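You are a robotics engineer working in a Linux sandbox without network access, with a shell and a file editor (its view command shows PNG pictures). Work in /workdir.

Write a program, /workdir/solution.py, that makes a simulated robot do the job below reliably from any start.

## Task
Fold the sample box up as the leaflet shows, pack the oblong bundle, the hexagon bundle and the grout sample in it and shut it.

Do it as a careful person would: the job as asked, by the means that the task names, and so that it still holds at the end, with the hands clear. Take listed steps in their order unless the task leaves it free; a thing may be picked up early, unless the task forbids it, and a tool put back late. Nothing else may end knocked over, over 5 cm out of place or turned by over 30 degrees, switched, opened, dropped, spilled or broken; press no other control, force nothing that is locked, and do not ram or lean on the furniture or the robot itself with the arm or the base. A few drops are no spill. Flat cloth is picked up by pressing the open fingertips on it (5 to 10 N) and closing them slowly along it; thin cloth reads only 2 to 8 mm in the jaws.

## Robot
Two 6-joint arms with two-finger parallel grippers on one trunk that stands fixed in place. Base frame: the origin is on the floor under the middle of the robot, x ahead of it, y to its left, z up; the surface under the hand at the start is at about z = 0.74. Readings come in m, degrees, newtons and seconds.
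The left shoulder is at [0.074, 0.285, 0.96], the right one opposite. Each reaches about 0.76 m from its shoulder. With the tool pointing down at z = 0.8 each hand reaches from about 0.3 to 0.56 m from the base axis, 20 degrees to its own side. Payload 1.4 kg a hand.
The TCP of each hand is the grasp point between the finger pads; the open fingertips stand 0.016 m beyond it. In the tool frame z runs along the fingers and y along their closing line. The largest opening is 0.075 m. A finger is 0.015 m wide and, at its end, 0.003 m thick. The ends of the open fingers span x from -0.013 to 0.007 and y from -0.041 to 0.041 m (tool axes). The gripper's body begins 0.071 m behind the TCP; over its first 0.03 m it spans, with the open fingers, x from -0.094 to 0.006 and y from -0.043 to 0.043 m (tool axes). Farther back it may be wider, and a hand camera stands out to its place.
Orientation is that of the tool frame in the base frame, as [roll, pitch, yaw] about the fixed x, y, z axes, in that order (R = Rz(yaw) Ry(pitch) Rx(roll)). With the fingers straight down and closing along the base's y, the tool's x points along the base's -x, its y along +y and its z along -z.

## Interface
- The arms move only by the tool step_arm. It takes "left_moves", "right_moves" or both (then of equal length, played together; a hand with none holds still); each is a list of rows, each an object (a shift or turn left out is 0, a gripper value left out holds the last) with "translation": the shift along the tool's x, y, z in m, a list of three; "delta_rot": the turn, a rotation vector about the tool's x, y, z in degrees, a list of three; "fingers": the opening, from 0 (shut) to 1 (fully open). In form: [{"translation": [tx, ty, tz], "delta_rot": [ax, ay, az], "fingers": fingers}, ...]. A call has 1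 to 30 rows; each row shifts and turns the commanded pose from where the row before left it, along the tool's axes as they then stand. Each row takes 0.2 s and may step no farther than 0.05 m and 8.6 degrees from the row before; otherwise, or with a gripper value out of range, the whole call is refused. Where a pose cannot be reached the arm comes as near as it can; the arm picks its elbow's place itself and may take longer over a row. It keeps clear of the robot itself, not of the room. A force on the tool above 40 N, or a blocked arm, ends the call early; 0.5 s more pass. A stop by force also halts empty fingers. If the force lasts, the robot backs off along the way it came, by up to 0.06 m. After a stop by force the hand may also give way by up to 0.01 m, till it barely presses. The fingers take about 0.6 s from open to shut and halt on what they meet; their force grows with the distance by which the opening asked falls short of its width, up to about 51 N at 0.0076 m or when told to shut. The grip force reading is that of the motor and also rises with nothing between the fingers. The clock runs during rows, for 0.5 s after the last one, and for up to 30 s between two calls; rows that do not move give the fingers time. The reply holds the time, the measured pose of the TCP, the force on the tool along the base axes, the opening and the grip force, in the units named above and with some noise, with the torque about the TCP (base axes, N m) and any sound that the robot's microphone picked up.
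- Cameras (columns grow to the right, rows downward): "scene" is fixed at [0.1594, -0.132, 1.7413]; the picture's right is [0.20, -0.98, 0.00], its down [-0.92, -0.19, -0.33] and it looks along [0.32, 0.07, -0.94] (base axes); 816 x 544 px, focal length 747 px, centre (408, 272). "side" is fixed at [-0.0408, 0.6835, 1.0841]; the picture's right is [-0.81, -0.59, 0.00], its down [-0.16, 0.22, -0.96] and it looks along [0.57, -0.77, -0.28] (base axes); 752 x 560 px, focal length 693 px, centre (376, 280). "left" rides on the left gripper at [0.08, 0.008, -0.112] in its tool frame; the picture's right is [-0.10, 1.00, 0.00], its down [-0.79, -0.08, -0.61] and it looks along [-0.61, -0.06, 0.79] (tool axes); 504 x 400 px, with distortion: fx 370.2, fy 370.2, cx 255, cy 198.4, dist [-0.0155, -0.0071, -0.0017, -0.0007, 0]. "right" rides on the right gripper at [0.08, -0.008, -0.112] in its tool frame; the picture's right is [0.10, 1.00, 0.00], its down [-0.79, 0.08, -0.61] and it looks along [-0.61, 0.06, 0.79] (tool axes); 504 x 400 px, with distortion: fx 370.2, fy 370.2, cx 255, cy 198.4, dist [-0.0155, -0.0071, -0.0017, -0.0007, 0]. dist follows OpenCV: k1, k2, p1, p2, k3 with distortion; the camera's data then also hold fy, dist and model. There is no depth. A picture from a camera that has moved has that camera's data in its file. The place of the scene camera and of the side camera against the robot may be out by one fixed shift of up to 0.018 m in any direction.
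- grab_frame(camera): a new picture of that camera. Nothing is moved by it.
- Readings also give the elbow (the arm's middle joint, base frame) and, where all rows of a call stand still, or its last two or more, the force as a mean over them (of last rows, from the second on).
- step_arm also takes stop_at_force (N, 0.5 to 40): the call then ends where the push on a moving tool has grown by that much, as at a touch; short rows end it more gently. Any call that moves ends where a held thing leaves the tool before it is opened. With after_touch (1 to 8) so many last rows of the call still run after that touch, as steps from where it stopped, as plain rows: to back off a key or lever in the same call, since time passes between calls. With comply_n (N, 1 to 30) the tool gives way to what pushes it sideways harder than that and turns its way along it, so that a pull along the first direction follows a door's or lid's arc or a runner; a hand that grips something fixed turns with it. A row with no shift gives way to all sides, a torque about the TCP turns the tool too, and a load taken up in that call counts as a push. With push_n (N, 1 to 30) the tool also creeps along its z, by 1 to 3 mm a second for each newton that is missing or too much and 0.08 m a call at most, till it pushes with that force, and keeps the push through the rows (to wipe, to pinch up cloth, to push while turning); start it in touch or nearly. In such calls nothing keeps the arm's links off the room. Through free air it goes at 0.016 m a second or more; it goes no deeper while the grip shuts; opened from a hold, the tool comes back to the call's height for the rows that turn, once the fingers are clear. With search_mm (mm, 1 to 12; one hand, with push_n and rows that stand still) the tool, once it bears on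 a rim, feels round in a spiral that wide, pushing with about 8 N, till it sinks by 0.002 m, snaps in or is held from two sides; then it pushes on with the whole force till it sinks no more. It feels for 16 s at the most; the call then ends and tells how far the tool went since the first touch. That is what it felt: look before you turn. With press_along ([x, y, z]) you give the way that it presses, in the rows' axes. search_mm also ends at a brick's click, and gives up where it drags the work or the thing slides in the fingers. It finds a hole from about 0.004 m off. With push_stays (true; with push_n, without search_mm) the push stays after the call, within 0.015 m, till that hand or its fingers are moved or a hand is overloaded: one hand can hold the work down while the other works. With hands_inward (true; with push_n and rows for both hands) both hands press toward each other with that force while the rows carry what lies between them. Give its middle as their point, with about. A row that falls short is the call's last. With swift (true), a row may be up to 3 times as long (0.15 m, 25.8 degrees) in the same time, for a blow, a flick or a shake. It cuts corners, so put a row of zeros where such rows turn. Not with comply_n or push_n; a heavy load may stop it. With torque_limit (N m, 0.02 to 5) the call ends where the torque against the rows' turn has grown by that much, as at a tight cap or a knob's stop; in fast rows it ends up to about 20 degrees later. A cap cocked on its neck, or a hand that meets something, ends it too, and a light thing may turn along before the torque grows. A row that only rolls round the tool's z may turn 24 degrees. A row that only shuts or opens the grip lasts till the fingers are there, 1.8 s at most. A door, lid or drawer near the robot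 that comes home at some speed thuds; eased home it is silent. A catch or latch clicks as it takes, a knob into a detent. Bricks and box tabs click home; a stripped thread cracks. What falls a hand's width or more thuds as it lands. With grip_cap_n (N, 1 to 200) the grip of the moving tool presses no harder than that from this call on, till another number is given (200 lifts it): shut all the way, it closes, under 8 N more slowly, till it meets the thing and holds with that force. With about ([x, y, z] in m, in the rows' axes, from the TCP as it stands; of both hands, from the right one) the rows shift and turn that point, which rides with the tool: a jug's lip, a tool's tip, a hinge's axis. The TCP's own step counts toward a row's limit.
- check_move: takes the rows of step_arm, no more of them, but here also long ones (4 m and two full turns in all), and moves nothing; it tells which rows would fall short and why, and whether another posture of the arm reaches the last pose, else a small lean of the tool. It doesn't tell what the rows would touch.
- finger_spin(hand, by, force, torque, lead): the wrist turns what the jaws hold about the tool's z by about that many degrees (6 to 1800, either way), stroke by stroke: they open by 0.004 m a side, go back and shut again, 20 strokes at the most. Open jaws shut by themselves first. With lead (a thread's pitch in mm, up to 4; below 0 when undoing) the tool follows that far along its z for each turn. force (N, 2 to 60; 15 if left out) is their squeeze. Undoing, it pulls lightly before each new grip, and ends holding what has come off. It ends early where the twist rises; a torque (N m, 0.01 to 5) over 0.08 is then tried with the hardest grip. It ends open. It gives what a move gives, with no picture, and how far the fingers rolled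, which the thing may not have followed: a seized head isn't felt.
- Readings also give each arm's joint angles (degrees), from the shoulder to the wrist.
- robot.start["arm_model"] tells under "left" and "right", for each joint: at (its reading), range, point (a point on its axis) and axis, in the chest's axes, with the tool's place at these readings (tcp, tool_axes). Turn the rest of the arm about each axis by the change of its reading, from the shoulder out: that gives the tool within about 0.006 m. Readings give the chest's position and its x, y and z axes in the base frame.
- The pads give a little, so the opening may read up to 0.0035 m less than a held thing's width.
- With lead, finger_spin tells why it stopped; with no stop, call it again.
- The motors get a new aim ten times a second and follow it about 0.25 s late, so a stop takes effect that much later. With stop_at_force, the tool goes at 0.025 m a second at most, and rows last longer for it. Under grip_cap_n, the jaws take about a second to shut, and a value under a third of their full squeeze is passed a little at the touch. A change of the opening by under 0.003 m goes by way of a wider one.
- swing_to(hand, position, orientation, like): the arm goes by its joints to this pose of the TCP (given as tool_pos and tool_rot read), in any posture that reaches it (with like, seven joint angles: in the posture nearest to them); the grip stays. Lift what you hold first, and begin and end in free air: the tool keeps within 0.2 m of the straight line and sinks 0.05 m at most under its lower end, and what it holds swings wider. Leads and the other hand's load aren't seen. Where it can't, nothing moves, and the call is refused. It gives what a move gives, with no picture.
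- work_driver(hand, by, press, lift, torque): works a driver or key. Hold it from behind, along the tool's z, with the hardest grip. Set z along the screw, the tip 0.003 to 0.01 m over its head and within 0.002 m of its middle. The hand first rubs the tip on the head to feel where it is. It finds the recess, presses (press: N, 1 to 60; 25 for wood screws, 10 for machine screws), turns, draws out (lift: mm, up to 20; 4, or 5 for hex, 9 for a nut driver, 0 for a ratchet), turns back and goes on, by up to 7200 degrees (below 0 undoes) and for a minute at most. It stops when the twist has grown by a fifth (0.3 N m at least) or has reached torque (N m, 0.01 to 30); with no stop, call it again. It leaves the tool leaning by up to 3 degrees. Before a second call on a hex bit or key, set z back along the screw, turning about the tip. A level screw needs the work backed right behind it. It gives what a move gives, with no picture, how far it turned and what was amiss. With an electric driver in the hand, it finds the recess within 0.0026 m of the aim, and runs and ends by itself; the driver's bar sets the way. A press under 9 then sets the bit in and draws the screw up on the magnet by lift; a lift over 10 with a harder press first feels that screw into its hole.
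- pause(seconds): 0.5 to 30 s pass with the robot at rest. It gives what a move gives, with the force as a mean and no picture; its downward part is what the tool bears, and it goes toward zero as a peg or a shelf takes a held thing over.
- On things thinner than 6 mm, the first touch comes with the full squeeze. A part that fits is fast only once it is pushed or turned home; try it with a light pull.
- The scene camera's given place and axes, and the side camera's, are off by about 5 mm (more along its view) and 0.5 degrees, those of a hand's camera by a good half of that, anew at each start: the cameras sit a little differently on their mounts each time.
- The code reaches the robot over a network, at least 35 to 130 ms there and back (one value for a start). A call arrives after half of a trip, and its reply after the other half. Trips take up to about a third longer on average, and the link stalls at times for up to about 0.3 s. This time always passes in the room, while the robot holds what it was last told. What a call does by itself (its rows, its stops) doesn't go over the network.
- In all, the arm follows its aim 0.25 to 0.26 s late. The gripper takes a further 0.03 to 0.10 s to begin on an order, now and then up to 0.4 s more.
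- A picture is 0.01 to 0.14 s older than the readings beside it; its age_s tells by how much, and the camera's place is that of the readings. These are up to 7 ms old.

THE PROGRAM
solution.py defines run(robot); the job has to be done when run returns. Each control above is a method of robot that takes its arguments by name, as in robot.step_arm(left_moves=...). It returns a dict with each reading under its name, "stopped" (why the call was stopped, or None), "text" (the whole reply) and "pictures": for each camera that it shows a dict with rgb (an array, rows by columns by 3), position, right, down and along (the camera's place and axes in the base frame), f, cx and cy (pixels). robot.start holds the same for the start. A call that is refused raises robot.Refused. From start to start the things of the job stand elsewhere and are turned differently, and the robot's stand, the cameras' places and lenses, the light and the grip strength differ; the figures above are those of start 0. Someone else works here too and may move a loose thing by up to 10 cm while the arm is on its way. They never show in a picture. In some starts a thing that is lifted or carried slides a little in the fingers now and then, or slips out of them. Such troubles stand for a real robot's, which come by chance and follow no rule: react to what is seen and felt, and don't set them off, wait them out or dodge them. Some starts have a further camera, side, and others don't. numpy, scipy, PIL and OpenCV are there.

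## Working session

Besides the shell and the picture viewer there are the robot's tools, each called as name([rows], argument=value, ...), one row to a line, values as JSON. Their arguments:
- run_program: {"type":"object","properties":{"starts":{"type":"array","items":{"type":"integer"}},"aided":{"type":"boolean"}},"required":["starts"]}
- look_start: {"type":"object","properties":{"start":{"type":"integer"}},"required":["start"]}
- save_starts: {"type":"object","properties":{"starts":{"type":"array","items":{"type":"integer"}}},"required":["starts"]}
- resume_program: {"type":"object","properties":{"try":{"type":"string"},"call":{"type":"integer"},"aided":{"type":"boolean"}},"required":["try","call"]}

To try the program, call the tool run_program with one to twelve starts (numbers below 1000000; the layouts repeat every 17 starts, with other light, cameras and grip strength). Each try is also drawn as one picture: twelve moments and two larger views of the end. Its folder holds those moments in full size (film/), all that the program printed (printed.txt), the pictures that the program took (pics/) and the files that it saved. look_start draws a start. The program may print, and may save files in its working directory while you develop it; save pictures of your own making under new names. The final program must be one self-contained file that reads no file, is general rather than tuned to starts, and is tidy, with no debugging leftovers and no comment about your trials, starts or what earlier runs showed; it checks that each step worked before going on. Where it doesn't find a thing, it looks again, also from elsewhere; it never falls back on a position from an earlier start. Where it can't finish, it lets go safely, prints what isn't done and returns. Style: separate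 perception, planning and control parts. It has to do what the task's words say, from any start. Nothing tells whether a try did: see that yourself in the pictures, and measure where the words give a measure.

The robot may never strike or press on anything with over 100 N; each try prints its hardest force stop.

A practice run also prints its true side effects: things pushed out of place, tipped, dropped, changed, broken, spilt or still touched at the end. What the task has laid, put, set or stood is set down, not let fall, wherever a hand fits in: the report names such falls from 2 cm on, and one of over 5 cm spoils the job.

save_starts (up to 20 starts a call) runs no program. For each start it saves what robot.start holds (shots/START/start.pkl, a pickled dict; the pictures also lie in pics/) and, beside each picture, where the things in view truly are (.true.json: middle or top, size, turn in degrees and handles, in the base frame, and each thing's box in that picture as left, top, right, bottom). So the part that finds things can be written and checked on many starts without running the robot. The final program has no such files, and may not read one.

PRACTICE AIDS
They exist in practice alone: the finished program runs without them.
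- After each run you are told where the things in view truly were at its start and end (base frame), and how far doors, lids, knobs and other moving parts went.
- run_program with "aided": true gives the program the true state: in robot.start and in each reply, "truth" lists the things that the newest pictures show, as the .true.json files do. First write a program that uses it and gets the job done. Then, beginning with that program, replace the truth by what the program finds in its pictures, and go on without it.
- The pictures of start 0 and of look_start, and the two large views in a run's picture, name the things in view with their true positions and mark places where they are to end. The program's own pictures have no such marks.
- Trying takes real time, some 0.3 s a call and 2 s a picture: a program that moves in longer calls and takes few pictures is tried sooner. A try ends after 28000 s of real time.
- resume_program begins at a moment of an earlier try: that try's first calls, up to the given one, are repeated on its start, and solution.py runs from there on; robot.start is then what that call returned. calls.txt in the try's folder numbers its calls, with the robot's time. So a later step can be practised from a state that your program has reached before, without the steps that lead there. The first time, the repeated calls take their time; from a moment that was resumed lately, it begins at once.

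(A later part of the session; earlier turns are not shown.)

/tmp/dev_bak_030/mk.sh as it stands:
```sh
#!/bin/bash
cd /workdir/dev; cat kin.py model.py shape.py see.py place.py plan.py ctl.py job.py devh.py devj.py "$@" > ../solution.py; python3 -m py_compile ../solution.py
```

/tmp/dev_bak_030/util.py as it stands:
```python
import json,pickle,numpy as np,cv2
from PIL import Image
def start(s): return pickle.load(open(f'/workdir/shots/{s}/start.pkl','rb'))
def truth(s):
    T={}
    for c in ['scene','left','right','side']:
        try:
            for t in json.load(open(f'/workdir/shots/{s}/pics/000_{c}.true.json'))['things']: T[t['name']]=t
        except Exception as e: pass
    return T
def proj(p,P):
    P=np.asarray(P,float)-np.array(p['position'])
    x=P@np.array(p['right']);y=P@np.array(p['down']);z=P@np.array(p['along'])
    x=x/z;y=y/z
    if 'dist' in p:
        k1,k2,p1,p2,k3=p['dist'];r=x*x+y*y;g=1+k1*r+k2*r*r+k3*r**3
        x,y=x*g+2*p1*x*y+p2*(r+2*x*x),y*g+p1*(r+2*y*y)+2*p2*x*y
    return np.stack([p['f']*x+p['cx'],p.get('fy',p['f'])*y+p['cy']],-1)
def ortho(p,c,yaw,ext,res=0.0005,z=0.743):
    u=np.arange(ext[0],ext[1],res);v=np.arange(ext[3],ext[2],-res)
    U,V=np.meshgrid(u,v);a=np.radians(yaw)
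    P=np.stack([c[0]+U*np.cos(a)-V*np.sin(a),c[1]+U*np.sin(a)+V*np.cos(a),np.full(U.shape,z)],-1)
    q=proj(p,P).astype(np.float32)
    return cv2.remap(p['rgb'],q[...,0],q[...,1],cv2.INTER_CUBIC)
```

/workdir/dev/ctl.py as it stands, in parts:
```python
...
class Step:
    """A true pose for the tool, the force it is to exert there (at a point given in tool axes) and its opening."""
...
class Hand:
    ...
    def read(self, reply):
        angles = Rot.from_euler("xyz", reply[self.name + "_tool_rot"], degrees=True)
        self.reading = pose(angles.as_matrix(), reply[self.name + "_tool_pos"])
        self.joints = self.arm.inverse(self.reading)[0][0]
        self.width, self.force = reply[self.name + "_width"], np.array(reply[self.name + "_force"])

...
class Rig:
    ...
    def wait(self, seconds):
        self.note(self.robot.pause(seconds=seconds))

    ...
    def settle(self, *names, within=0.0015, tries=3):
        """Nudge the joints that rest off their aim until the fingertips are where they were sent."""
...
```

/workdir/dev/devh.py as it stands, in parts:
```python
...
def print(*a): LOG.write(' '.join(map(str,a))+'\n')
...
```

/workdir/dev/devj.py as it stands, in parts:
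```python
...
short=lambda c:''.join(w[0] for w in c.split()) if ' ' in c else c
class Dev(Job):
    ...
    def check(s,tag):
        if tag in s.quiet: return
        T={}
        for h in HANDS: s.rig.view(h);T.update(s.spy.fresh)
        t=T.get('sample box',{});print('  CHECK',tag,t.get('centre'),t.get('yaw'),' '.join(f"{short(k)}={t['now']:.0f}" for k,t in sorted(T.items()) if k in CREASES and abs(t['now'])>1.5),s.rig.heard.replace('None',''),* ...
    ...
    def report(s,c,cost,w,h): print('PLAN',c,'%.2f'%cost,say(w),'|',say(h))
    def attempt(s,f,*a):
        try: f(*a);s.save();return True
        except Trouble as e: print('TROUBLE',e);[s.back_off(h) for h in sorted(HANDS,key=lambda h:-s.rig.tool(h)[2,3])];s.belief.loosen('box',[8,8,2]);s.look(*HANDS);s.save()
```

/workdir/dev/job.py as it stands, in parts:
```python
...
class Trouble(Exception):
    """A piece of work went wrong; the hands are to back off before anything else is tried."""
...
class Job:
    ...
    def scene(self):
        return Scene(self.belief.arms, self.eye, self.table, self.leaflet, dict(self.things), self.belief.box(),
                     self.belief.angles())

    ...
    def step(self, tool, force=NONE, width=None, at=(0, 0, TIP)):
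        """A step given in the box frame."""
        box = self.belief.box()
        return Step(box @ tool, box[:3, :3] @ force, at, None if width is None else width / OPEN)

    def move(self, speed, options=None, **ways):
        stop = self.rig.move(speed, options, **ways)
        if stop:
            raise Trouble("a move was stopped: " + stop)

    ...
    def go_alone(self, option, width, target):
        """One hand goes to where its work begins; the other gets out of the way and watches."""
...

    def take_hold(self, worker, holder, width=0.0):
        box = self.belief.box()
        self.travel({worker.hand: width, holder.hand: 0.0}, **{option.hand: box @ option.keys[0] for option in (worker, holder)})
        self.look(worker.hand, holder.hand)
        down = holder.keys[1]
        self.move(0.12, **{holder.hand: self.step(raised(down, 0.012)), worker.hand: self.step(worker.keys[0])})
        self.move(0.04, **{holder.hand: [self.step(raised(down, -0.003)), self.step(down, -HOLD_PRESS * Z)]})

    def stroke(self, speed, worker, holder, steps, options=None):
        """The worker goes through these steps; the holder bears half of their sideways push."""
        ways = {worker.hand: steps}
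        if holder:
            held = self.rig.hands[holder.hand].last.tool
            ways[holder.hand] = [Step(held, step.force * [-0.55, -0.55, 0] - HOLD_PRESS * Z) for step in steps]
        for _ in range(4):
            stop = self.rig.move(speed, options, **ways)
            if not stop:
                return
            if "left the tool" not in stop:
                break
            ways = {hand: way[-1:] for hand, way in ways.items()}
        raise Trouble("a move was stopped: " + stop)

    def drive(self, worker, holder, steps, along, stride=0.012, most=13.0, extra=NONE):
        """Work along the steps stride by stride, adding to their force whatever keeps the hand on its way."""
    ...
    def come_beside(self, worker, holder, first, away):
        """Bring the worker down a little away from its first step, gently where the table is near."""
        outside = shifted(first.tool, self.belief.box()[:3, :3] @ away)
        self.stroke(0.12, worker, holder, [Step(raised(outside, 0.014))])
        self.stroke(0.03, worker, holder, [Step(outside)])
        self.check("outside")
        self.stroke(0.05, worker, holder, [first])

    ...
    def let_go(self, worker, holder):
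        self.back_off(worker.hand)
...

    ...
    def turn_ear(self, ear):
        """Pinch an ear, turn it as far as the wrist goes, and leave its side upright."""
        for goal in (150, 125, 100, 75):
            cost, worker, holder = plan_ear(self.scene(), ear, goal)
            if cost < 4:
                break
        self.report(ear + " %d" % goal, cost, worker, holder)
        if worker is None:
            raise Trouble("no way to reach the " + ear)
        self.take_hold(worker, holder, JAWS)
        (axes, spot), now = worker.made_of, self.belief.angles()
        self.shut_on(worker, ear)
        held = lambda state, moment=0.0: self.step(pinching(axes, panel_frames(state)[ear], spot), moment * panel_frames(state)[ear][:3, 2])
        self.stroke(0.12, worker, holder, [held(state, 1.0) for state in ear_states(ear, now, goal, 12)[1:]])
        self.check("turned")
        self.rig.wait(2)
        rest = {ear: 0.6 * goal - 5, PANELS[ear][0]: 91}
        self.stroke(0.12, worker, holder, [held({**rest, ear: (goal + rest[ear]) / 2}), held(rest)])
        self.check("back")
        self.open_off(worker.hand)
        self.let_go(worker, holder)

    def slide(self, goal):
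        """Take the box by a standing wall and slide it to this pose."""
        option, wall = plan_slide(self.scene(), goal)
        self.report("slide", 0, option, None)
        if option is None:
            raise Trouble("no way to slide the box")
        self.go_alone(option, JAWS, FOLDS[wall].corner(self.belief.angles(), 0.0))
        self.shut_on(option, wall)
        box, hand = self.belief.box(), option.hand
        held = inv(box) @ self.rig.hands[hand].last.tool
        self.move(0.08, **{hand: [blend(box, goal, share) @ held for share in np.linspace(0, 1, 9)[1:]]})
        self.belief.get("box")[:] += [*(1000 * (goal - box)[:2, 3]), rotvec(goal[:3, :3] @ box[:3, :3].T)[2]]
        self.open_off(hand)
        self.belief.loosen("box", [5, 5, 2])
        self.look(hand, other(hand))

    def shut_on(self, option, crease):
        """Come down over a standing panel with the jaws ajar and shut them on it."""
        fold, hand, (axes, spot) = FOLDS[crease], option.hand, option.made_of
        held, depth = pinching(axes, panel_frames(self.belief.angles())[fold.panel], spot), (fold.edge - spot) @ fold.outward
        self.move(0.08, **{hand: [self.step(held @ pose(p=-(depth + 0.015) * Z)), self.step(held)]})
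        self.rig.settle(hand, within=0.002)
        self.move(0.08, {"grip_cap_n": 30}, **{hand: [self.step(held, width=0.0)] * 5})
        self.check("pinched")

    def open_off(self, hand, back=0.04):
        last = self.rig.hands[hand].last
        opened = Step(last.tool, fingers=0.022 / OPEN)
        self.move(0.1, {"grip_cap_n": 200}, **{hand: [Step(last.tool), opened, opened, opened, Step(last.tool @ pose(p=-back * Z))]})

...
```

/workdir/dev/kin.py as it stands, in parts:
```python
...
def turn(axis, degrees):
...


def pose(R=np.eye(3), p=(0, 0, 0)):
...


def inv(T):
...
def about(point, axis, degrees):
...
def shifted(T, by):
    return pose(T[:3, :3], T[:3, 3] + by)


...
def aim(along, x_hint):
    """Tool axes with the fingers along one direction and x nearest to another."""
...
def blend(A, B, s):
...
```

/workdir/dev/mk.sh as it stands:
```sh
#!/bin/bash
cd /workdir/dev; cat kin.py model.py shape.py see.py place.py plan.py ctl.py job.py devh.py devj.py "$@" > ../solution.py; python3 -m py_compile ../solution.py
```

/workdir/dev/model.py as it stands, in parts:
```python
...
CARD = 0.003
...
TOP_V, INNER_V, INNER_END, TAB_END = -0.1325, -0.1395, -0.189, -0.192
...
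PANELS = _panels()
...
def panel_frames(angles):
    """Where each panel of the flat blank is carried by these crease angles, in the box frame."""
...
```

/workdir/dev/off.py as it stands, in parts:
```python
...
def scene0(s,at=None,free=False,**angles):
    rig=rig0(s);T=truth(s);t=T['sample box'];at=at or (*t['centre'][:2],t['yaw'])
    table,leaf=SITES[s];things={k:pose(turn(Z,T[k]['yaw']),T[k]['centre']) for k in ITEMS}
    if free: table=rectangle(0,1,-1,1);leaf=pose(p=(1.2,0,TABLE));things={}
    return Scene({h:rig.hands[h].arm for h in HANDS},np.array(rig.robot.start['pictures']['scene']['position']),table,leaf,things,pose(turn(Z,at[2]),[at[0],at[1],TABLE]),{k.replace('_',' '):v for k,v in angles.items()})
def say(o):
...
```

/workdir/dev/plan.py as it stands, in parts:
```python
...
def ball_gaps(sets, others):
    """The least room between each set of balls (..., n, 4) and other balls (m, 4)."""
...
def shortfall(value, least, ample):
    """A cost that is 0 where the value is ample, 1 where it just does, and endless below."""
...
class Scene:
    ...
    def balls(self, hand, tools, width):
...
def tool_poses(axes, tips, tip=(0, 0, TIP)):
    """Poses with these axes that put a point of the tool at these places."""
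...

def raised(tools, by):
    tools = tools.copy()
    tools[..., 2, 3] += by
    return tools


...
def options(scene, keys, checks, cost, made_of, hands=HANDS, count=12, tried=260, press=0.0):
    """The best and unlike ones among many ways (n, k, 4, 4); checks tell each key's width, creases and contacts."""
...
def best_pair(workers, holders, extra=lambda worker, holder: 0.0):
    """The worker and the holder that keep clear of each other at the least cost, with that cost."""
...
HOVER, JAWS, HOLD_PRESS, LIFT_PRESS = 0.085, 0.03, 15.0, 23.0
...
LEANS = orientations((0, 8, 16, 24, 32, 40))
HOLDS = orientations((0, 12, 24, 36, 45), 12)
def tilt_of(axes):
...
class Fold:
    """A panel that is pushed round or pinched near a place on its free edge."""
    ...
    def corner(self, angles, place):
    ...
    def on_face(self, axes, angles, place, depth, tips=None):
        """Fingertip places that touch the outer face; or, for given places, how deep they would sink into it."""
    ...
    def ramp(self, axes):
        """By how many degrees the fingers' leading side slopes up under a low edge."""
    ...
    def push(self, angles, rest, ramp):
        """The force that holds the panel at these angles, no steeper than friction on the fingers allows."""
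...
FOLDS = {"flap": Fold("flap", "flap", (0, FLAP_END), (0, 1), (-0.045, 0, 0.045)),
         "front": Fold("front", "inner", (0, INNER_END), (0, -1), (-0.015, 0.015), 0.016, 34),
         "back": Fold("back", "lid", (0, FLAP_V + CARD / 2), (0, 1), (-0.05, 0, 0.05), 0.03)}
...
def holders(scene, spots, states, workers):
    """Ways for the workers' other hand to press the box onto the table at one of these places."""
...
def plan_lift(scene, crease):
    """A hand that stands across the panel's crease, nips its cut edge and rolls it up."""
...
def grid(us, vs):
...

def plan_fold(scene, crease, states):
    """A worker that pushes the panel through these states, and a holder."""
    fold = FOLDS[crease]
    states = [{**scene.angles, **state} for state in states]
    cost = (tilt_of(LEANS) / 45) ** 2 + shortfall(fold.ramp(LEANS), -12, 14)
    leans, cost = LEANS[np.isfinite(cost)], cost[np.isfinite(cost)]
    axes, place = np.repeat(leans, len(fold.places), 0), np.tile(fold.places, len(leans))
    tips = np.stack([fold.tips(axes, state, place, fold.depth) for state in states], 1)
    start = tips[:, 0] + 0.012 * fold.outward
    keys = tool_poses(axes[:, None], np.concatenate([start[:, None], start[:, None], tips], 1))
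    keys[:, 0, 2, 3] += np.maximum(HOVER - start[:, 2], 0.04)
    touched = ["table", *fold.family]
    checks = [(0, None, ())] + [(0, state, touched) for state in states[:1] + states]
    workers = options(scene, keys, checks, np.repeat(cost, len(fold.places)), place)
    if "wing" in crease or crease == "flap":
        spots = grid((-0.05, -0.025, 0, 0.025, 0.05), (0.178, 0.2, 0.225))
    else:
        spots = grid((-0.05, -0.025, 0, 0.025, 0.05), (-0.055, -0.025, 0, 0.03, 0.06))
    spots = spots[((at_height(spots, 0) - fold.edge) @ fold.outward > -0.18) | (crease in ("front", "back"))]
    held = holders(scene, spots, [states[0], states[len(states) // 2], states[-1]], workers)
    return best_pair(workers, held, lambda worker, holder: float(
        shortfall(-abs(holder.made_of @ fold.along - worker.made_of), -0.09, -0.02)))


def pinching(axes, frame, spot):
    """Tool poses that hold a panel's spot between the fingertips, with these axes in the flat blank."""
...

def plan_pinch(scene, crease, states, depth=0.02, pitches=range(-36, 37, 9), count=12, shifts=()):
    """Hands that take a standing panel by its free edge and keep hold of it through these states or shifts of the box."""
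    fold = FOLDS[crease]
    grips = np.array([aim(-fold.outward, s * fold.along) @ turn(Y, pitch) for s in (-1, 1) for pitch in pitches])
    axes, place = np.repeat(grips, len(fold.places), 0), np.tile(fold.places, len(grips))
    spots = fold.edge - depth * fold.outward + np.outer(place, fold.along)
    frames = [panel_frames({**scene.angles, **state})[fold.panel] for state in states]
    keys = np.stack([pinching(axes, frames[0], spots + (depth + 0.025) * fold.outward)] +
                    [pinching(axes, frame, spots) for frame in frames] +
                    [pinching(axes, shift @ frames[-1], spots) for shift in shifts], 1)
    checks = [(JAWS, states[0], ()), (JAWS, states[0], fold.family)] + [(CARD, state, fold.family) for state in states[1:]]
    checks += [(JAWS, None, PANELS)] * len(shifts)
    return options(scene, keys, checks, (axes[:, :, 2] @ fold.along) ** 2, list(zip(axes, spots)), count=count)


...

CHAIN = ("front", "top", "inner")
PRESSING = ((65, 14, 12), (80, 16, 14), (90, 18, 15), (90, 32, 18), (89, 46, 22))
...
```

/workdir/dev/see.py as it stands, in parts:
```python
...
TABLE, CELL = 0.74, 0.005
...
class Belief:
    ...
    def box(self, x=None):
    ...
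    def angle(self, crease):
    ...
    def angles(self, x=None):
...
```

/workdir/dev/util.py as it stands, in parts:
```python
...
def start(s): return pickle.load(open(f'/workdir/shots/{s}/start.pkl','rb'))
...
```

```bash
cd /workdir; python3 - <<'E'
p='/workdir/dev/plan.py';s=open(p).read()
a=s.index("def plan_pinch(");b=s.index('CHAIN = (')
s=s[:a]+'''def plan_pinch(scene, crease, states, jaws=JAWS, twist=np.eye(4), shifts=(), pitches=range(-36, 37, 9), count=12):
    """Hands that come down over a standing panel, perhaps askew, and hold it through these states or shifts of the box."""
    fold, depth = FOLDS[crease], 0.02
    grips = np.array([aim(-fold.outward, s * fold.along) @ turn(Y, pitch) for s in (-1, 1) for pitch in pitches])
    axes, place = np.repeat(grips, len(fold.places), 0), np.tile(fold.places, len(grips))
    spots = fold.edge - depth * fold.outward + np.outer(place, fold.along)
    first, *frames = [panel_frames({**scene.angles, **state})[fold.panel] for state in [{}] + states]
    keys = np.stack([pinching(axes, first @ twist, spots + out * fold.outward) for out in (depth + 0.025, 0)] +
                    [pinching(axes, frame, spots) for frame in frames + [shift @ first for shift in shifts]], 1)
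    checks = [(jaws, None, ()), (jaws, None, fold.family)] + [(CARD, state, fold.family) for state in states]
    checks += [(JAWS, None, PANELS)] * len(shifts)
    return options(scene, keys, checks, (axes[:, :, 2] @ fold.along) ** 2, list(zip(axes, spots)), count=count)


def ear_states(ear, first, goal, count):
    """An ear swings round while its side leans out enough to keep it off the floor."""
    return [{ear: angle, PANELS[ear][0]: 87} for angle in np.linspace(first, goal, count)]


def plan_ear(scene, ear, goal):
    """A worker that pinches an ear and turns it to this angle, a holder, and how far ahead of the ear the jaws start."""
    fold, best = FOLDS[ear], (np.inf, None, None, 0)
    spots = grid((-0.05, 0, 0.05), (-0.165, -0.11, -0.055, 0, 0.055, 0.11, 0.165))
    for lead in (0, 22, 44):
        states = ear_states(ear, scene.angles[ear] + lead, goal, 5)
        twist = about(fold.edge + np.mean(fold.places) * fold.along + CARD / 2 * Z, PANELS[ear][2], lead)
        workers = plan_pinch(scene, ear, states, ear_jaws(lead), twist, pitches=range(-20, 21, 5))
        if workers and workers[0].cost + lead / 60 < best[0]:
            cost, worker, holder = best_pair(workers, holders(scene, spots, states[::2], workers), lambda worker, holder: float(
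                shortfall(-np.linalg.norm(holder.made_of[:2] - worker.keys[4][:2, 3]), -0.35, -0.15)))
            best = min(best, (cost + lead / 60, worker, holder, lead), key=lambda plan: plan[0])
    return best


def ear_jaws(lead):
    return JAWS + 0.0007 * lead


def plan_slide(scene, goal):
    """A hand that pinches a standing wall and slides the box to this pose."""
    shifts = [inv(scene.box) @ blend(scene.box, goal, share) for share in (0.5, 1)]
    found = [option for wall in ("near", "far") if scene.angles[wall] > 55
             for option in plan_pinch(scene, wall, [{}], shifts=shifts, count=1)]
    return min(found, key=lambda option: option.cost, default=None)


'''+s[b:]
open(p,'w').write(s)
p='/workdir/dev/job.py';s=open(p).read()
s=s.replace("cost, worker, holder = plan_ear(self.scene(), ear, goal)","cost, worker, holder, lead = plan_ear(self.scene(), ear, goal)")
s=s.replace('self.report(ear + " %d" % goal,','self.report(ear + " %d lead %d" % (goal, lead),')
s=s.replace("self.take_hold(worker, holder, JAWS)","self.take_hold(worker, holder, ear_jaws(lead))")
s=s.replace("(axes, spot), now = worker.made_of, self.belief.angles()\n        self.shut_on(worker, ear)","(axes, spot), first = worker.made_of, self.belief.angle(ear) + lead\n        self.shut_on(worker)")
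s=s.replace("ear_states(ear, now, goal, 12)","ear_states(ear, first, goal, 12)")
s=s.replace("option, wall = plan_slide(","option = plan_slide(").replace("self.go_alone(option, JAWS, FOLDS[wall].corner(self.belief.angles(), 0.0))\n        self.shut_on(option, wall)","self.go_alone(option, JAWS, option.keys[1][:3, 3])\n        self.shut_on(option)")
a=s.index("    def shut_on(self");b=s.index("    def open_off(")
s=s[:a]+'''    def shut_on(self, option):
        """Come down over a standing panel with the jaws ajar and shut them on it."""
        hand, (above, around, held) = option.hand, option.keys[:3]
        self.move(0.08, **{hand: [self.step(above), self.step(around)]})
        self.rig.settle(hand, within=0.002)
        self.move(0.05, {"grip_cap_n": 30}, **{hand: [self.step(around, width=self.rig.hands[hand].width)] + [self.step(held, width=0.0)] * 4})
        self.check("pinched")

'''+s[b:]
open(p,'w').write(s)
E
cat > dev/t5.py <<'E'
exec(open('/workdir/dev/off.py').read())
import time
for at in ((.36,.01,0),(.36,.01,15),(.36,.01,-15),(.39,.01,0),(.39,.01,15),(.42,.01,27),(.36,.08,0),(.36,.08,-15),(.44,.08,0),(.39,.15,-15),(.44,.15,10)):
    out=[];t=time.time()
    for c in('near back ear','far back ear','near front ear','far front ear'):
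        for e0,g in((-20,150),(-20,75),(35,150)):
            sc=scene0(0,at,True,near=88,far=88,**{c:e0})
            cost,w,h,l=plan_ear(sc,c,g);out.append('%.1f%s%-2d'%(cost,w.hand[0] if w else ' ',l))
        out.append('|')
    print(at,*out,'%.1fs'%(time.time()-t))
E
python3 dev/t5.py
```

```text
(0.36, 0.01, 0) 1.2l44 0.9l44 0.4l0  | 1.0l0  0.2l0  0.9l0  | 1.3r44 0.8r44 0.6r0  | 1.0r0  0.2r0  1.0r0  | 20.7s
(0.36, 0.01, 15) inf 0  1.4l22 0.4l0  | 1.5l0  0.2l0  1.4l0  | 1.1r22 0.5r22 0.6r0  | 1.3r22 0.5r0  0.8r0  | 16.3s
(0.36, 0.01, -15) 0.9l22 0.5l22 0.5l0  | 1.2l0  0.5l0  1.0l0  | inf 0  1.4r22 0.9r0  | 1.6r0  0.1r0  1.6r0  | 17.4s
(0.39, 0.01, 0) 1.1l44 0.8l44 0.5l0  | 1.1l0  0.2l0  1.1l0  | 1.3r44 0.8r44 0.6r0  | 1.2r0  0.2r0  0.9r0  | 23.6s
(0.39, 0.01, 15) 2.4l44 0.9l22 0.4l0  | 1.3l0  0.2l0  1.3l0  | 0.9r22 0.4r22 0.5r0  | 1.9r44 1.1r44 1.2r0  | 20.5s
(0.42, 0.01, 27) inf 0  0.6l22 0.8l22 | 2.1l0  0.2l0  inf 0  | 0.6r0  0.1r0  0.5r0  | inf 0  inf 0  inf 0  | 15.1s
(0.36, 0.08, 0) 1.2l44 0.9l44 0.4l0  | 1.0l0  0.3l0  0.9l0  | 1.8r44 0.9r0  0.6r0  | 2.3r22 0.2r0  1.7r0  | 24.4s
(0.36, 0.08, -15) 0.9l22 0.5l22 0.5l0  | 1.3l22 0.6l0  0.8l0  | inf 0  1.4r22 1.2r22 | inf 0  0.2r0  inf 0  | 18.1s
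(0.44, 0.08, 0) 0.9l22 0.5l22 0.5l0  | 1.5l22 0.8l22 1.1l0  | 1.6l0  0.8r44 0.6r0  | inf 0  inf 0  inf 0  | 15.4s
(0.39, 0.15, -15) 0.5l0  0.1l0  0.5l0  | 1.3l22 0.7l22 0.8l0  | inf 0  0.6r22 1.8r22 | inf 0  0.3r0  inf 0  | 19.6s
(0.44, 0.15, 10) 0.8l22 0.6l22 0.4l0  | 1.0l0  0.3l0  0.9l0  | 1.5r44 0.9r44 1.3r0  | inf 0  inf 0  3.3l44 | 16.5s
```

```bash
cd /workdir; python3 - <<'E'
p='/workdir/dev/plan.py';s=open(p).read()
a=s.index("def plan_fold(scene");b=s.index('    if "wing" in crease or crease == "flap":')
s=s[:a]+'''def pushers(scene, fold, states):
    """Shut hands that push a panel through these states."""
    cost = (tilt_of(LEANS) / 45) ** 2 + shortfall(fold.ramp(LEANS), -12, 14)
    leans, cost = LEANS[np.isfinite(cost)], cost[np.isfinite(cost)]
    axes, place = np.repeat(leans, len(fold.places), 0), np.tile(fold.places, len(leans))
    tips = np.stack([fold.tips(axes, state, place, fold.depth) for state in states], 1)
    start = tips[:, 0] + 0.012 * fold.outward
    keys = tool_poses(axes[:, None], np.concatenate([start[:, None], start[:, None], tips], 1))
    keys[:, 0, 2, 3] += np.maximum(HOVER - start[:, 2], 0.04)
    checks = [(0, None, ())] + [(0, state, ["table", *fold.family]) for state in states[:1] + states]
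    return options(scene, keys, checks, np.repeat(cost, len(fold.places)), place)


def plan_fold(scene, crease, states):
    """A worker that pushes the panel through these states, and a holder."""
    fold = FOLDS[crease]
    workers = pushers(scene, fold, states)
'''+s[b:]
s=s.replace('''CHAIN = ("front", "top", "inner")''','''def lifting_states(now, count):
    """The lid is lifted by its flap, which opens a little so that the hand need not lean so far."""
    return [{**now, "back": now["back"] + (44 - now["back"]) * share, "lid": now["lid"] + 10 * min(3 * share, 1),
             "flap": now["flap"] - 10 * share} for share in np.linspace(0, 1, count)]


def plan_lid_lift(scene):
    """A worker that pinches the flap and lifts the lid by it, and a holder."""
    states = lifting_states(scene.angles, 3)
    workers = plan_pinch(scene, "flap", states)
    return best_pair(workers, holders(scene, grid((-0.04, 0, 0.04), (-0.02, 0.015, 0.05)), states[::2], workers),
                     lambda worker, holder: 6 * (0.05 - holder.made_of[1]))


def shutting_states(now, count):
    """The back wall comes upright, then the lid goes down."""
    first = FOLDS["back"].states(now, 90, count)
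    return first + [{**first[-1], "lid": angle} for angle in np.linspace(first[-1]["lid"], 90, 2 * count)[1:]]


def plan_shut(scene):
    """A worker that pushes the lid shut, and a holder that stands against the front wall."""
    states, wall = shutting_states(scene.angles, 2), Fold("front", "front", (0, TOP_V), (0, -1), (-0.05, 0, 0.05))
    axes, place = np.repeat(HOLDS, len(wall.places), 0), np.tile(wall.places, len(HOLDS))
    against = tool_poses(axes, wall.on_face(axes, scene.angles, place, 0.018))
    apart = shifted(against, -0.012 * Y)
    checks = [(0, None, ()), (0, None, ())] + [(0, state, CHAIN) for state in states[-2:]]
    stops = options(scene, np.stack([raised(apart, 0.05), apart, against, against], 1), checks, (tilt_of(axes) / 60) ** 2,
                    place, count=60)
    return best_pair(pushers(scene, FOLDS["back"], states), stops,
                     lambda worker, holder: float(shortfall(-abs(holder.made_of - worker.made_of), -0.11, -0.02)))


CHAIN = ("front", "top", "inner")''')
s=s.replace('''def raised(tools, by):
    tools = tools.copy()
    tools[..., 2, 3] += by
    return tools
''','''def raised(tools, by):
    return shifted(tools, by * Z)
''')
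open(p,'w').write(s)
p='/workdir/dev/kin.py';s=open(p).read()
s=s.replace("    return pose(T[:3, :3], T[:3, 3] + by)","    T = T.copy()\n    T[..., :3, 3] += by\n    return T")
open(p,'w').write(s)
p='/workdir/dev/job.py';s=open(p).read()
s=s.replace('''        down = holder.keys[1]
        self.move(0.12, **{holder.hand: self.step(raised(down, 0.012)), worker.hand: self.step(worker.keys[0])})
        self.move(0.04, **{holder.hand: [self.step(raised(down, -0.003)), self.step(down, -HOLD_PRESS * Z)]})
''','''        down = holder.keys[1]
        self.move(0.12, **{holder.hand: self.step(raised(down, 0.012)), worker.hand: self.step(worker.keys[0])})
        self.move(0.04, **{holder.hand: [self.step(raised(down, -0.003)), self.step(down, -HOLD_PRESS * Z)] if press else
                           [self.step(down), self.step(holder.keys[2])]})
''').replace("def take_hold(self, worker, holder, width=0.0):","def take_hold(self, worker, holder, width=0.0, press=True):")
s=s.replace('''            held = self.rig.hands[holder.hand].last.tool
            ways[holder.hand] = [Step(held, step.force * [-0.55, -0.55, 0] - HOLD_PRESS * Z) for step in steps]''','''            held = self.rig.hands[holder.hand].last
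            ways[holder.hand] = [Step(held.tool, step.force * [-0.55, -0.55, 0] + held.force[2] * Z) for step in steps]''')
s=s.replace("    def slide(self, goal):",'''    def lift_lid(self):
        """Pinch the flap and lift the lid by it, till the back wall's crease stays bent."""
        cost, worker, holder = plan_lid_lift(self.scene())
        self.report("lid lift", cost, worker, holder)
        if worker is None:
            raise Trouble("no way to lift the lid")
        self.take_hold(worker, holder, JAWS)
        (axes, spot), states = worker.made_of, lifting_states(self.belief.angles(), 9)
        self.shut_on(worker)
        steps = [self.step(pinching(axes, panel_frames(state)["flap"], spot), 1.2 * panel_frames(state)["lid"][:3, 2]) for state in states]
        self.stroke(0.1, worker, holder, steps[1:])
        self.check("lifted")
        self.rig.wait(2)
        self.stroke(0.1, worker, holder, [Step(step.tool) for step in steps[-2:2:-1]])
        self.open_off(worker.hand)
        self.let_go(worker, holder)

    def shut(self):
        """Push the lid over and press it home."""
        fold, (cost, worker, holder) = FOLDS["back"], plan_shut(self.scene())
        self.report("shut", cost, worker, holder)
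        if worker is None:
            raise Trouble("no way to shut the lid")
        self.take_hold(worker, holder, press=False)
        axes, place, now = worker.keys[1][None, :3, :3], np.array([worker.made_of]), self.belief.angles()
        steps = [self.step(tool_poses(axes, fold.tips(axes, state, place, fold.depth))[0], fold.push(state, now["back"], 90))
                 for state in shutting_states(now, 6)]
        self.come_beside(worker, holder, steps[0], 0.012 * fold.outward)
        last, _ = self.drive(worker, holder, steps, X, 0.015, 12)
        self.check("over")
        for press in (8, 16):
            self.stroke(0.05, worker, holder, [Step(steps[-1].tool, self.belief.box()[:3, :3] @ [0, -1.5, -press])] * 4)
            self.check("pressed")
        self.rig.wait(8)
        self.let_go(worker, holder)

    def slide(self, goal):''')
open(p,'w').write(s)
E
cat > dev/t5.py <<'E'
exec(open('/workdir/dev/off.py').read())
import time
base=dict(near=90,far=90,near_front_ear=90,far_front_ear=90,near_back_ear=85,far_back_ear=85,front=90,top=90,inner=90)
for at in ((.375,.02,0),(.375,-.05,0),(.40,-.05,0),(.36,-.10,0),(.40,-.10,0),(.40,-.05,15),(.38,-.05,-15),(.40,.05,25),(.40,.1,0)):
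    out=[];t=time.time();A=dict(base)
    for c in('near wing','far wing','flap'):
        sc=scene0(0,at,True,**A);o=plan_lift(sc,c)
        sc=scene0(0,at,True,**A,**{c:15});cost,w,h=plan_fold(sc,c,FOLDS[c].states(sc.angles,168,5));out.append('%.1f/%.1f%s'%(o.cost if o else np.inf,cost,w.hand[0] if w else ' '));A[c]=96
    cost,w,h=plan_lid_lift(scene0(0,at,True,**A));out.append('lift %.1f'%cost)
    sc=scene0(0,at,True,**A,back=18,lid=2);cost,w,h=plan_fold(sc,'back',FOLDS['back'].states(sc.angles,92,5));out.append('back %.1f'%cost)
    sc=scene0(0,at,True,**A,back=45,lid=5);cost,w,h=plan_shut(sc);out.append('shut %.1f %s | %s'%(cost,say(w),say(h)))
    print(at,*out,'%.1fs'%(time.time()-t))
E
python3 dev/t5.py
```

```text
Traceback (most recent call last):
  File "/workdir/dev/t5.py", line 9, in <module>
    cost,w,h=plan_lid_lift(scene0(0,at,True,**A));out.append('lift %.1f'%cost)
             ~~~~~~~~~~~~~^^^^^^^^^^^^^^^^^^^^^^^
  File "<string>", line 407, in plan_lid_lift
  File "<string>", line 401, in lifting_states
KeyError: 'back'
```

```bash
cd /workdir; sed -i "s/{k.replace('_',' '):v for k,v in angles.items()})/{**dict.fromkeys(CREASES,0.0),**{k.replace('_',' '):v for k,v in angles.items()}})/" dev/off.py; python3 dev/t5.py
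```

```text
(0.375, 0.02, 0) 0.7/inf  0.8/2.1l 0.0/1.1l lift 1.1 back inf shut 0.8 l c=0.23 at=50.0 tilt=16 az=90 x=180 | r c=0.21 at=0.0 tilt=24 az=-120 x=150 8.9s
(0.375, -0.05, 0) 0.3/inf  0.7/1.0l 0.0/0.5l lift 1.2 back inf shut 0.6 l c=0.28 at=50.0 tilt=24 az=90 x=-140 | r c=0.16 at=0.0 tilt=24 az=-90 x=154 8.4s
(0.4, -0.05, 0) 0.0/2.5r 1.1/1.9l 0.0/0.6l lift 1.2 back inf shut 0.6 l c=0.28 at=50.0 tilt=24 az=112 x=-158 | r c=0.21 at=0.0 tilt=24 az=-120 x=150 7.8s
(0.36, -0.1, 0) 0.3/inf  0.6/1.0l 0.0/0.4l lift 2.1 back 2.1 shut 0.6 l c=0.28 at=50.0 tilt=24 az=112 x=-158 | r c=0.21 at=0.0 tilt=24 az=-120 x=150 7.7s
(0.4, -0.1, 0) 0.0/inf  1.5/2.2l 0.0/0.4l lift 1.7 back 2.1 shut 0.8 l c=0.34 at=-50.0 tilt=24 az=135 x=-154 | r c=0.32 at=0.0 tilt=24 az=-90 x=180 7.9s
(0.4, -0.05, 15) 0.4/inf  0.2/0.6l 0.1/0.6l lift inf back 1.9 shut 0.7 l c=0.28 at=-50.0 tilt=24 az=112 x=-158 | r c=0.32 at=0.0 tilt=24 az=-90 x=180 7.1s
(0.38, -0.05, -15) 0.1/1.9l inf/inf  0.0/0.4l lift 1.0 back inf shut 0.6 l c=0.31 at=50.0 tilt=24 az=112 x=-158 | r c=0.21 at=0.0 tilt=24 az=-120 x=150 7.6s
(0.4, 0.05, 25) inf/inf  0.1/1.0l 0.9/1.4l lift inf back 2.0 shut 0.6 l c=0.28 at=50.0 tilt=24 az=68 x=-163 | r c=0.16 at=0.0 tilt=24 az=-90 x=125 6.9s
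(0.4, 0.1, 0) 0.0/inf  1.1/inf  0.0/inf  lift 1.2 back inf shut 0.7 l c=0.24 at=50.0 tilt=16 az=112 x=-158 | r c=0.21 at=0.0 tilt=24 az=-120 x=150 6.9s
```

```bash
cd /workdir; cat > dev/t6.py <<'E'
exec(open('/workdir/dev/off.py').read())
base=dict(near=90,far=90,near_front_ear=90,far_front_ear=90,near_back_ear=85,far_back_ear=85,front=90,top=90,inner=90)
def dbg(sc,c,over,spots):
    f=FOLDS[c];st=f.states(sc.angles,over,5);W=pushers(sc,f,st);H=holders(sc,spots,st[::2],W)
    print(c,len(W),len(H))
    for w in W:
        hs=[h for h in H if h.hand!=w.hand]
        if not hs: print(say(w),'no holder');continue
        r=ball_gaps(np.array([h.balls[::2] for h in hs]),w.balls[::2]);print(say(w),len(hs),'%.0f'%(1000*r.max()),say(hs[r.argmax()]))
dbg(scene0(0,(.41,-.05,0),True,**base,near_wing=15),'near wing',168,grid((-0.025, 0, 0.025, 0.045), (0.178, 0.2, 0.225)))
dbg(scene0(0,(.40,0,0),True,**base,near_wing=96,far_wing=96,flap=96,back=18,lid=2),'back',92,grid((-0.05, -0.025, 0, 0.025, 0.05), (-0.055, -0.025, 0, 0.03, 0.06)))
E
python3 dev/t6.py
```

```text
near wing 7 106
r c=0.60 at=200.0 tilt=24 az=-112 x=-86 66 34 l c=0.07 at=[ 45. 225.   3.] tilt=12 az=90 x=-90
r c=0.86 at=248.0 tilt=24 az=-112 x=-86 66 6 l c=0.28 at=[  0. 225.   3.] tilt=24 az=60 x=-120
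r c=1.18 at=200.0 tilt=24 az=-135 x=-109 66 27 l c=0.07 at=[ 45. 225.   3.] tilt=12 az=90 x=-90
l c=1.38 at=200.0 tilt=0 az=-180 x=90 40 -16 r c=0.94 at=[  0. 178.   3.] tilt=36 az=-90 x=-90
l c=1.88 at=200.0 tilt=16 az=90 x=90 40 6 r c=1.26 at=[ 25. 178.   3.] tilt=24 az=-120 x=-155
r c=1.94 at=200.0 tilt=24 az=-90 x=-90 66 22 l c=0.19 at=[ 45. 225.   3.] tilt=12 az=30 x=-119
r c=2.21 at=248.0 tilt=24 az=-90 x=-64 66 10 l c=0.28 at=[  0. 225.   3.] tilt=24 az=60 x=-120
back 12 0
l c=0.15 at=-50.0 tilt=16 az=90 x=-114 no holder
l c=0.15 at=0.0 tilt=16 az=90 x=-114 no holder
l c=0.15 at=50.0 tilt=16 az=90 x=-114 no holder
l c=0.28 at=-50.0 tilt=24 az=68 x=-139 no holder
l c=0.28 at=50.0 tilt=24 az=90 x=-161 no holder
l c=0.28 at=-50.0 tilt=24 az=112 x=-138 no holder
l c=0.38 at=-50.0 tilt=24 az=112 x=-177 no holder
l c=0.38 at=0.0 tilt=24 az=112 x=-177 no holder
l c=0.38 at=0.0 tilt=16 az=90 x=-159 no holder
l c=0.51 at=-50.0 tilt=32 az=135 x=-135 no holder
l c=0.53 at=-50.0 tilt=32 az=90 x=-120 no holder
l c=0.53 at=0.0 tilt=32 az=90 x=-120 no holder
```

```bash
cd /workdir; python3 - <<'E'
p='/workdir/dev/plan.py';s=open(p).read()
s=s.replace("spots = grid((-0.05, -0.025, 0, 0.025, 0.05), (0.178, 0.2, 0.225))","spots = grid((-0.048, -0.02, 0.02, 0.048), (0.178, 0.2, 0.225))")
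s=s.replace("spots = grid((-0.05, -0.025, 0, 0.025, 0.05), (-0.055, -0.025, 0, 0.03, 0.06))","spots = grid((-0.05, -0.025, 0, 0.025, 0.05), (-0.042, -0.03) if crease == \"back\" else (-0.055, -0.025, 0, 0.03, 0.06))")
open(p,'w').write(s)
E
python3 dev/t5.py | cut -c1-110
cat > dev/e16.py <<'E'
def at(x,y,yaw): return pose(turn(Z,yaw),[x,y,TABLE])
def slot():
    for k in range(99):
        try: os.mkdir('/tmp/slots/%d'%k);return k
        except FileExistsError: pass
def rest(j,tag=''): print('REST',tag,j.spy.n,j.spy.r['time_s'],{short(k):round(v) for k,v in j.belief.angles().items() if abs(v)>2})
def run(robot):
    j=Dev(robot);k=slot();print('SLOT',k,os.getcwd());A=j.belief.angle
    most=(14,18,22,18)[k%4]
    for c in ('near','far'):
        for _ in range(2):
            if A(c)<78: j.attempt(j.fold,c,162,10,most)
        rest(j)
    j.attempt(j.slide,at(.375,.02,0))
    for c in ('near front ear','far front ear','near back ear','far back ear'):
        for _ in range(2):
            if A(c.split()[0])>60 and A(c)<68: j.attempt(j.turn_ear,c)
    rest(j)
    if min(A(c) for c in('near front ear','far front ear'))<65: return
    j.attempt(j.fold,'front',72,0)
    j.watch=CHAIN+('near','near front ear','far','far front ear')
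    j.attempt(j.roll_front) or j.attempt(j.roll_front)
    j.watch=();rest(j)
    j.attempt(j.slide,at(.405,-.05,0))
    for c in ('near wing','far wing','flap'):
        for _ in range(2):
            if A(c)<78: j.attempt(j.fold,c,172 if c=='flap' else 165,8)
    rest(j)
    if min(A(c) for c in('near wing','far wing','flap'))<70: return
    j.attempt(j.lift_lid);rest(j)
    j.attempt(j.fold,'back',92,8);rest(j)
    if A('inner')>80 and A('front')>80:
        j.watch=('back','lid','flap','near wing','far wing')
        j.attempt(j.shut);rest(j)
E
rm -rf /tmp/slots; mkdir -p /tmp/slots; chmod 777 /tmp/slots; dev/mk.sh e16.py
```

```text
(0.375, 0.02, 0) 0.7/inf  0.8/2.1l 0.0/1.1l lift 1.1 back inf shut 0.8 l c=0.23 at=50.0 tilt=16 az=90 x=180 | 
(0.375, -0.05, 0) 0.3/3.7r 0.7/1.3l 0.0/0.4l lift 1.2 back inf shut 0.6 l c=0.28 at=50.0 tilt=24 az=90 x=-140 
(0.4, -0.05, 0) 0.0/1.6r 1.1/2.0l 0.0/0.6l lift 1.2 back 1.9 shut 0.6 l c=0.28 at=50.0 tilt=24 az=112 x=-158 |
(0.36, -0.1, 0) 0.3/inf  0.6/1.1l 0.0/0.4l lift 2.1 back 1.6 shut 0.6 l c=0.28 at=50.0 tilt=24 az=112 x=-158 |
(0.4, -0.1, 0) 0.0/2.5r 1.5/2.2l 0.0/0.3l lift 1.7 back 1.5 shut 0.8 l c=0.34 at=-50.0 tilt=24 az=135 x=-154 |
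(0.4, -0.05, 15) 0.4/inf  0.2/0.7l 0.1/0.4l lift inf back 1.2 shut 0.7 l c=0.28 at=-50.0 tilt=24 az=112 x=-158
(0.38, -0.05, -15) 0.1/1.9l inf/inf  0.0/0.5l lift 1.0 back inf shut 0.6 l c=0.31 at=50.0 tilt=24 az=112 x=-15
(0.4, 0.05, 25) inf/inf  0.1/1.2l 0.9/1.5l lift inf back 1.5 shut 0.6 l c=0.28 at=50.0 tilt=24 az=68 x=-163 | 
(0.4, 0.1, 0) 0.0/inf  1.1/inf  0.0/inf  lift 1.2 back inf shut 0.7 l c=0.24 at=50.0 tilt=16 az=112 x=-158 | r
```

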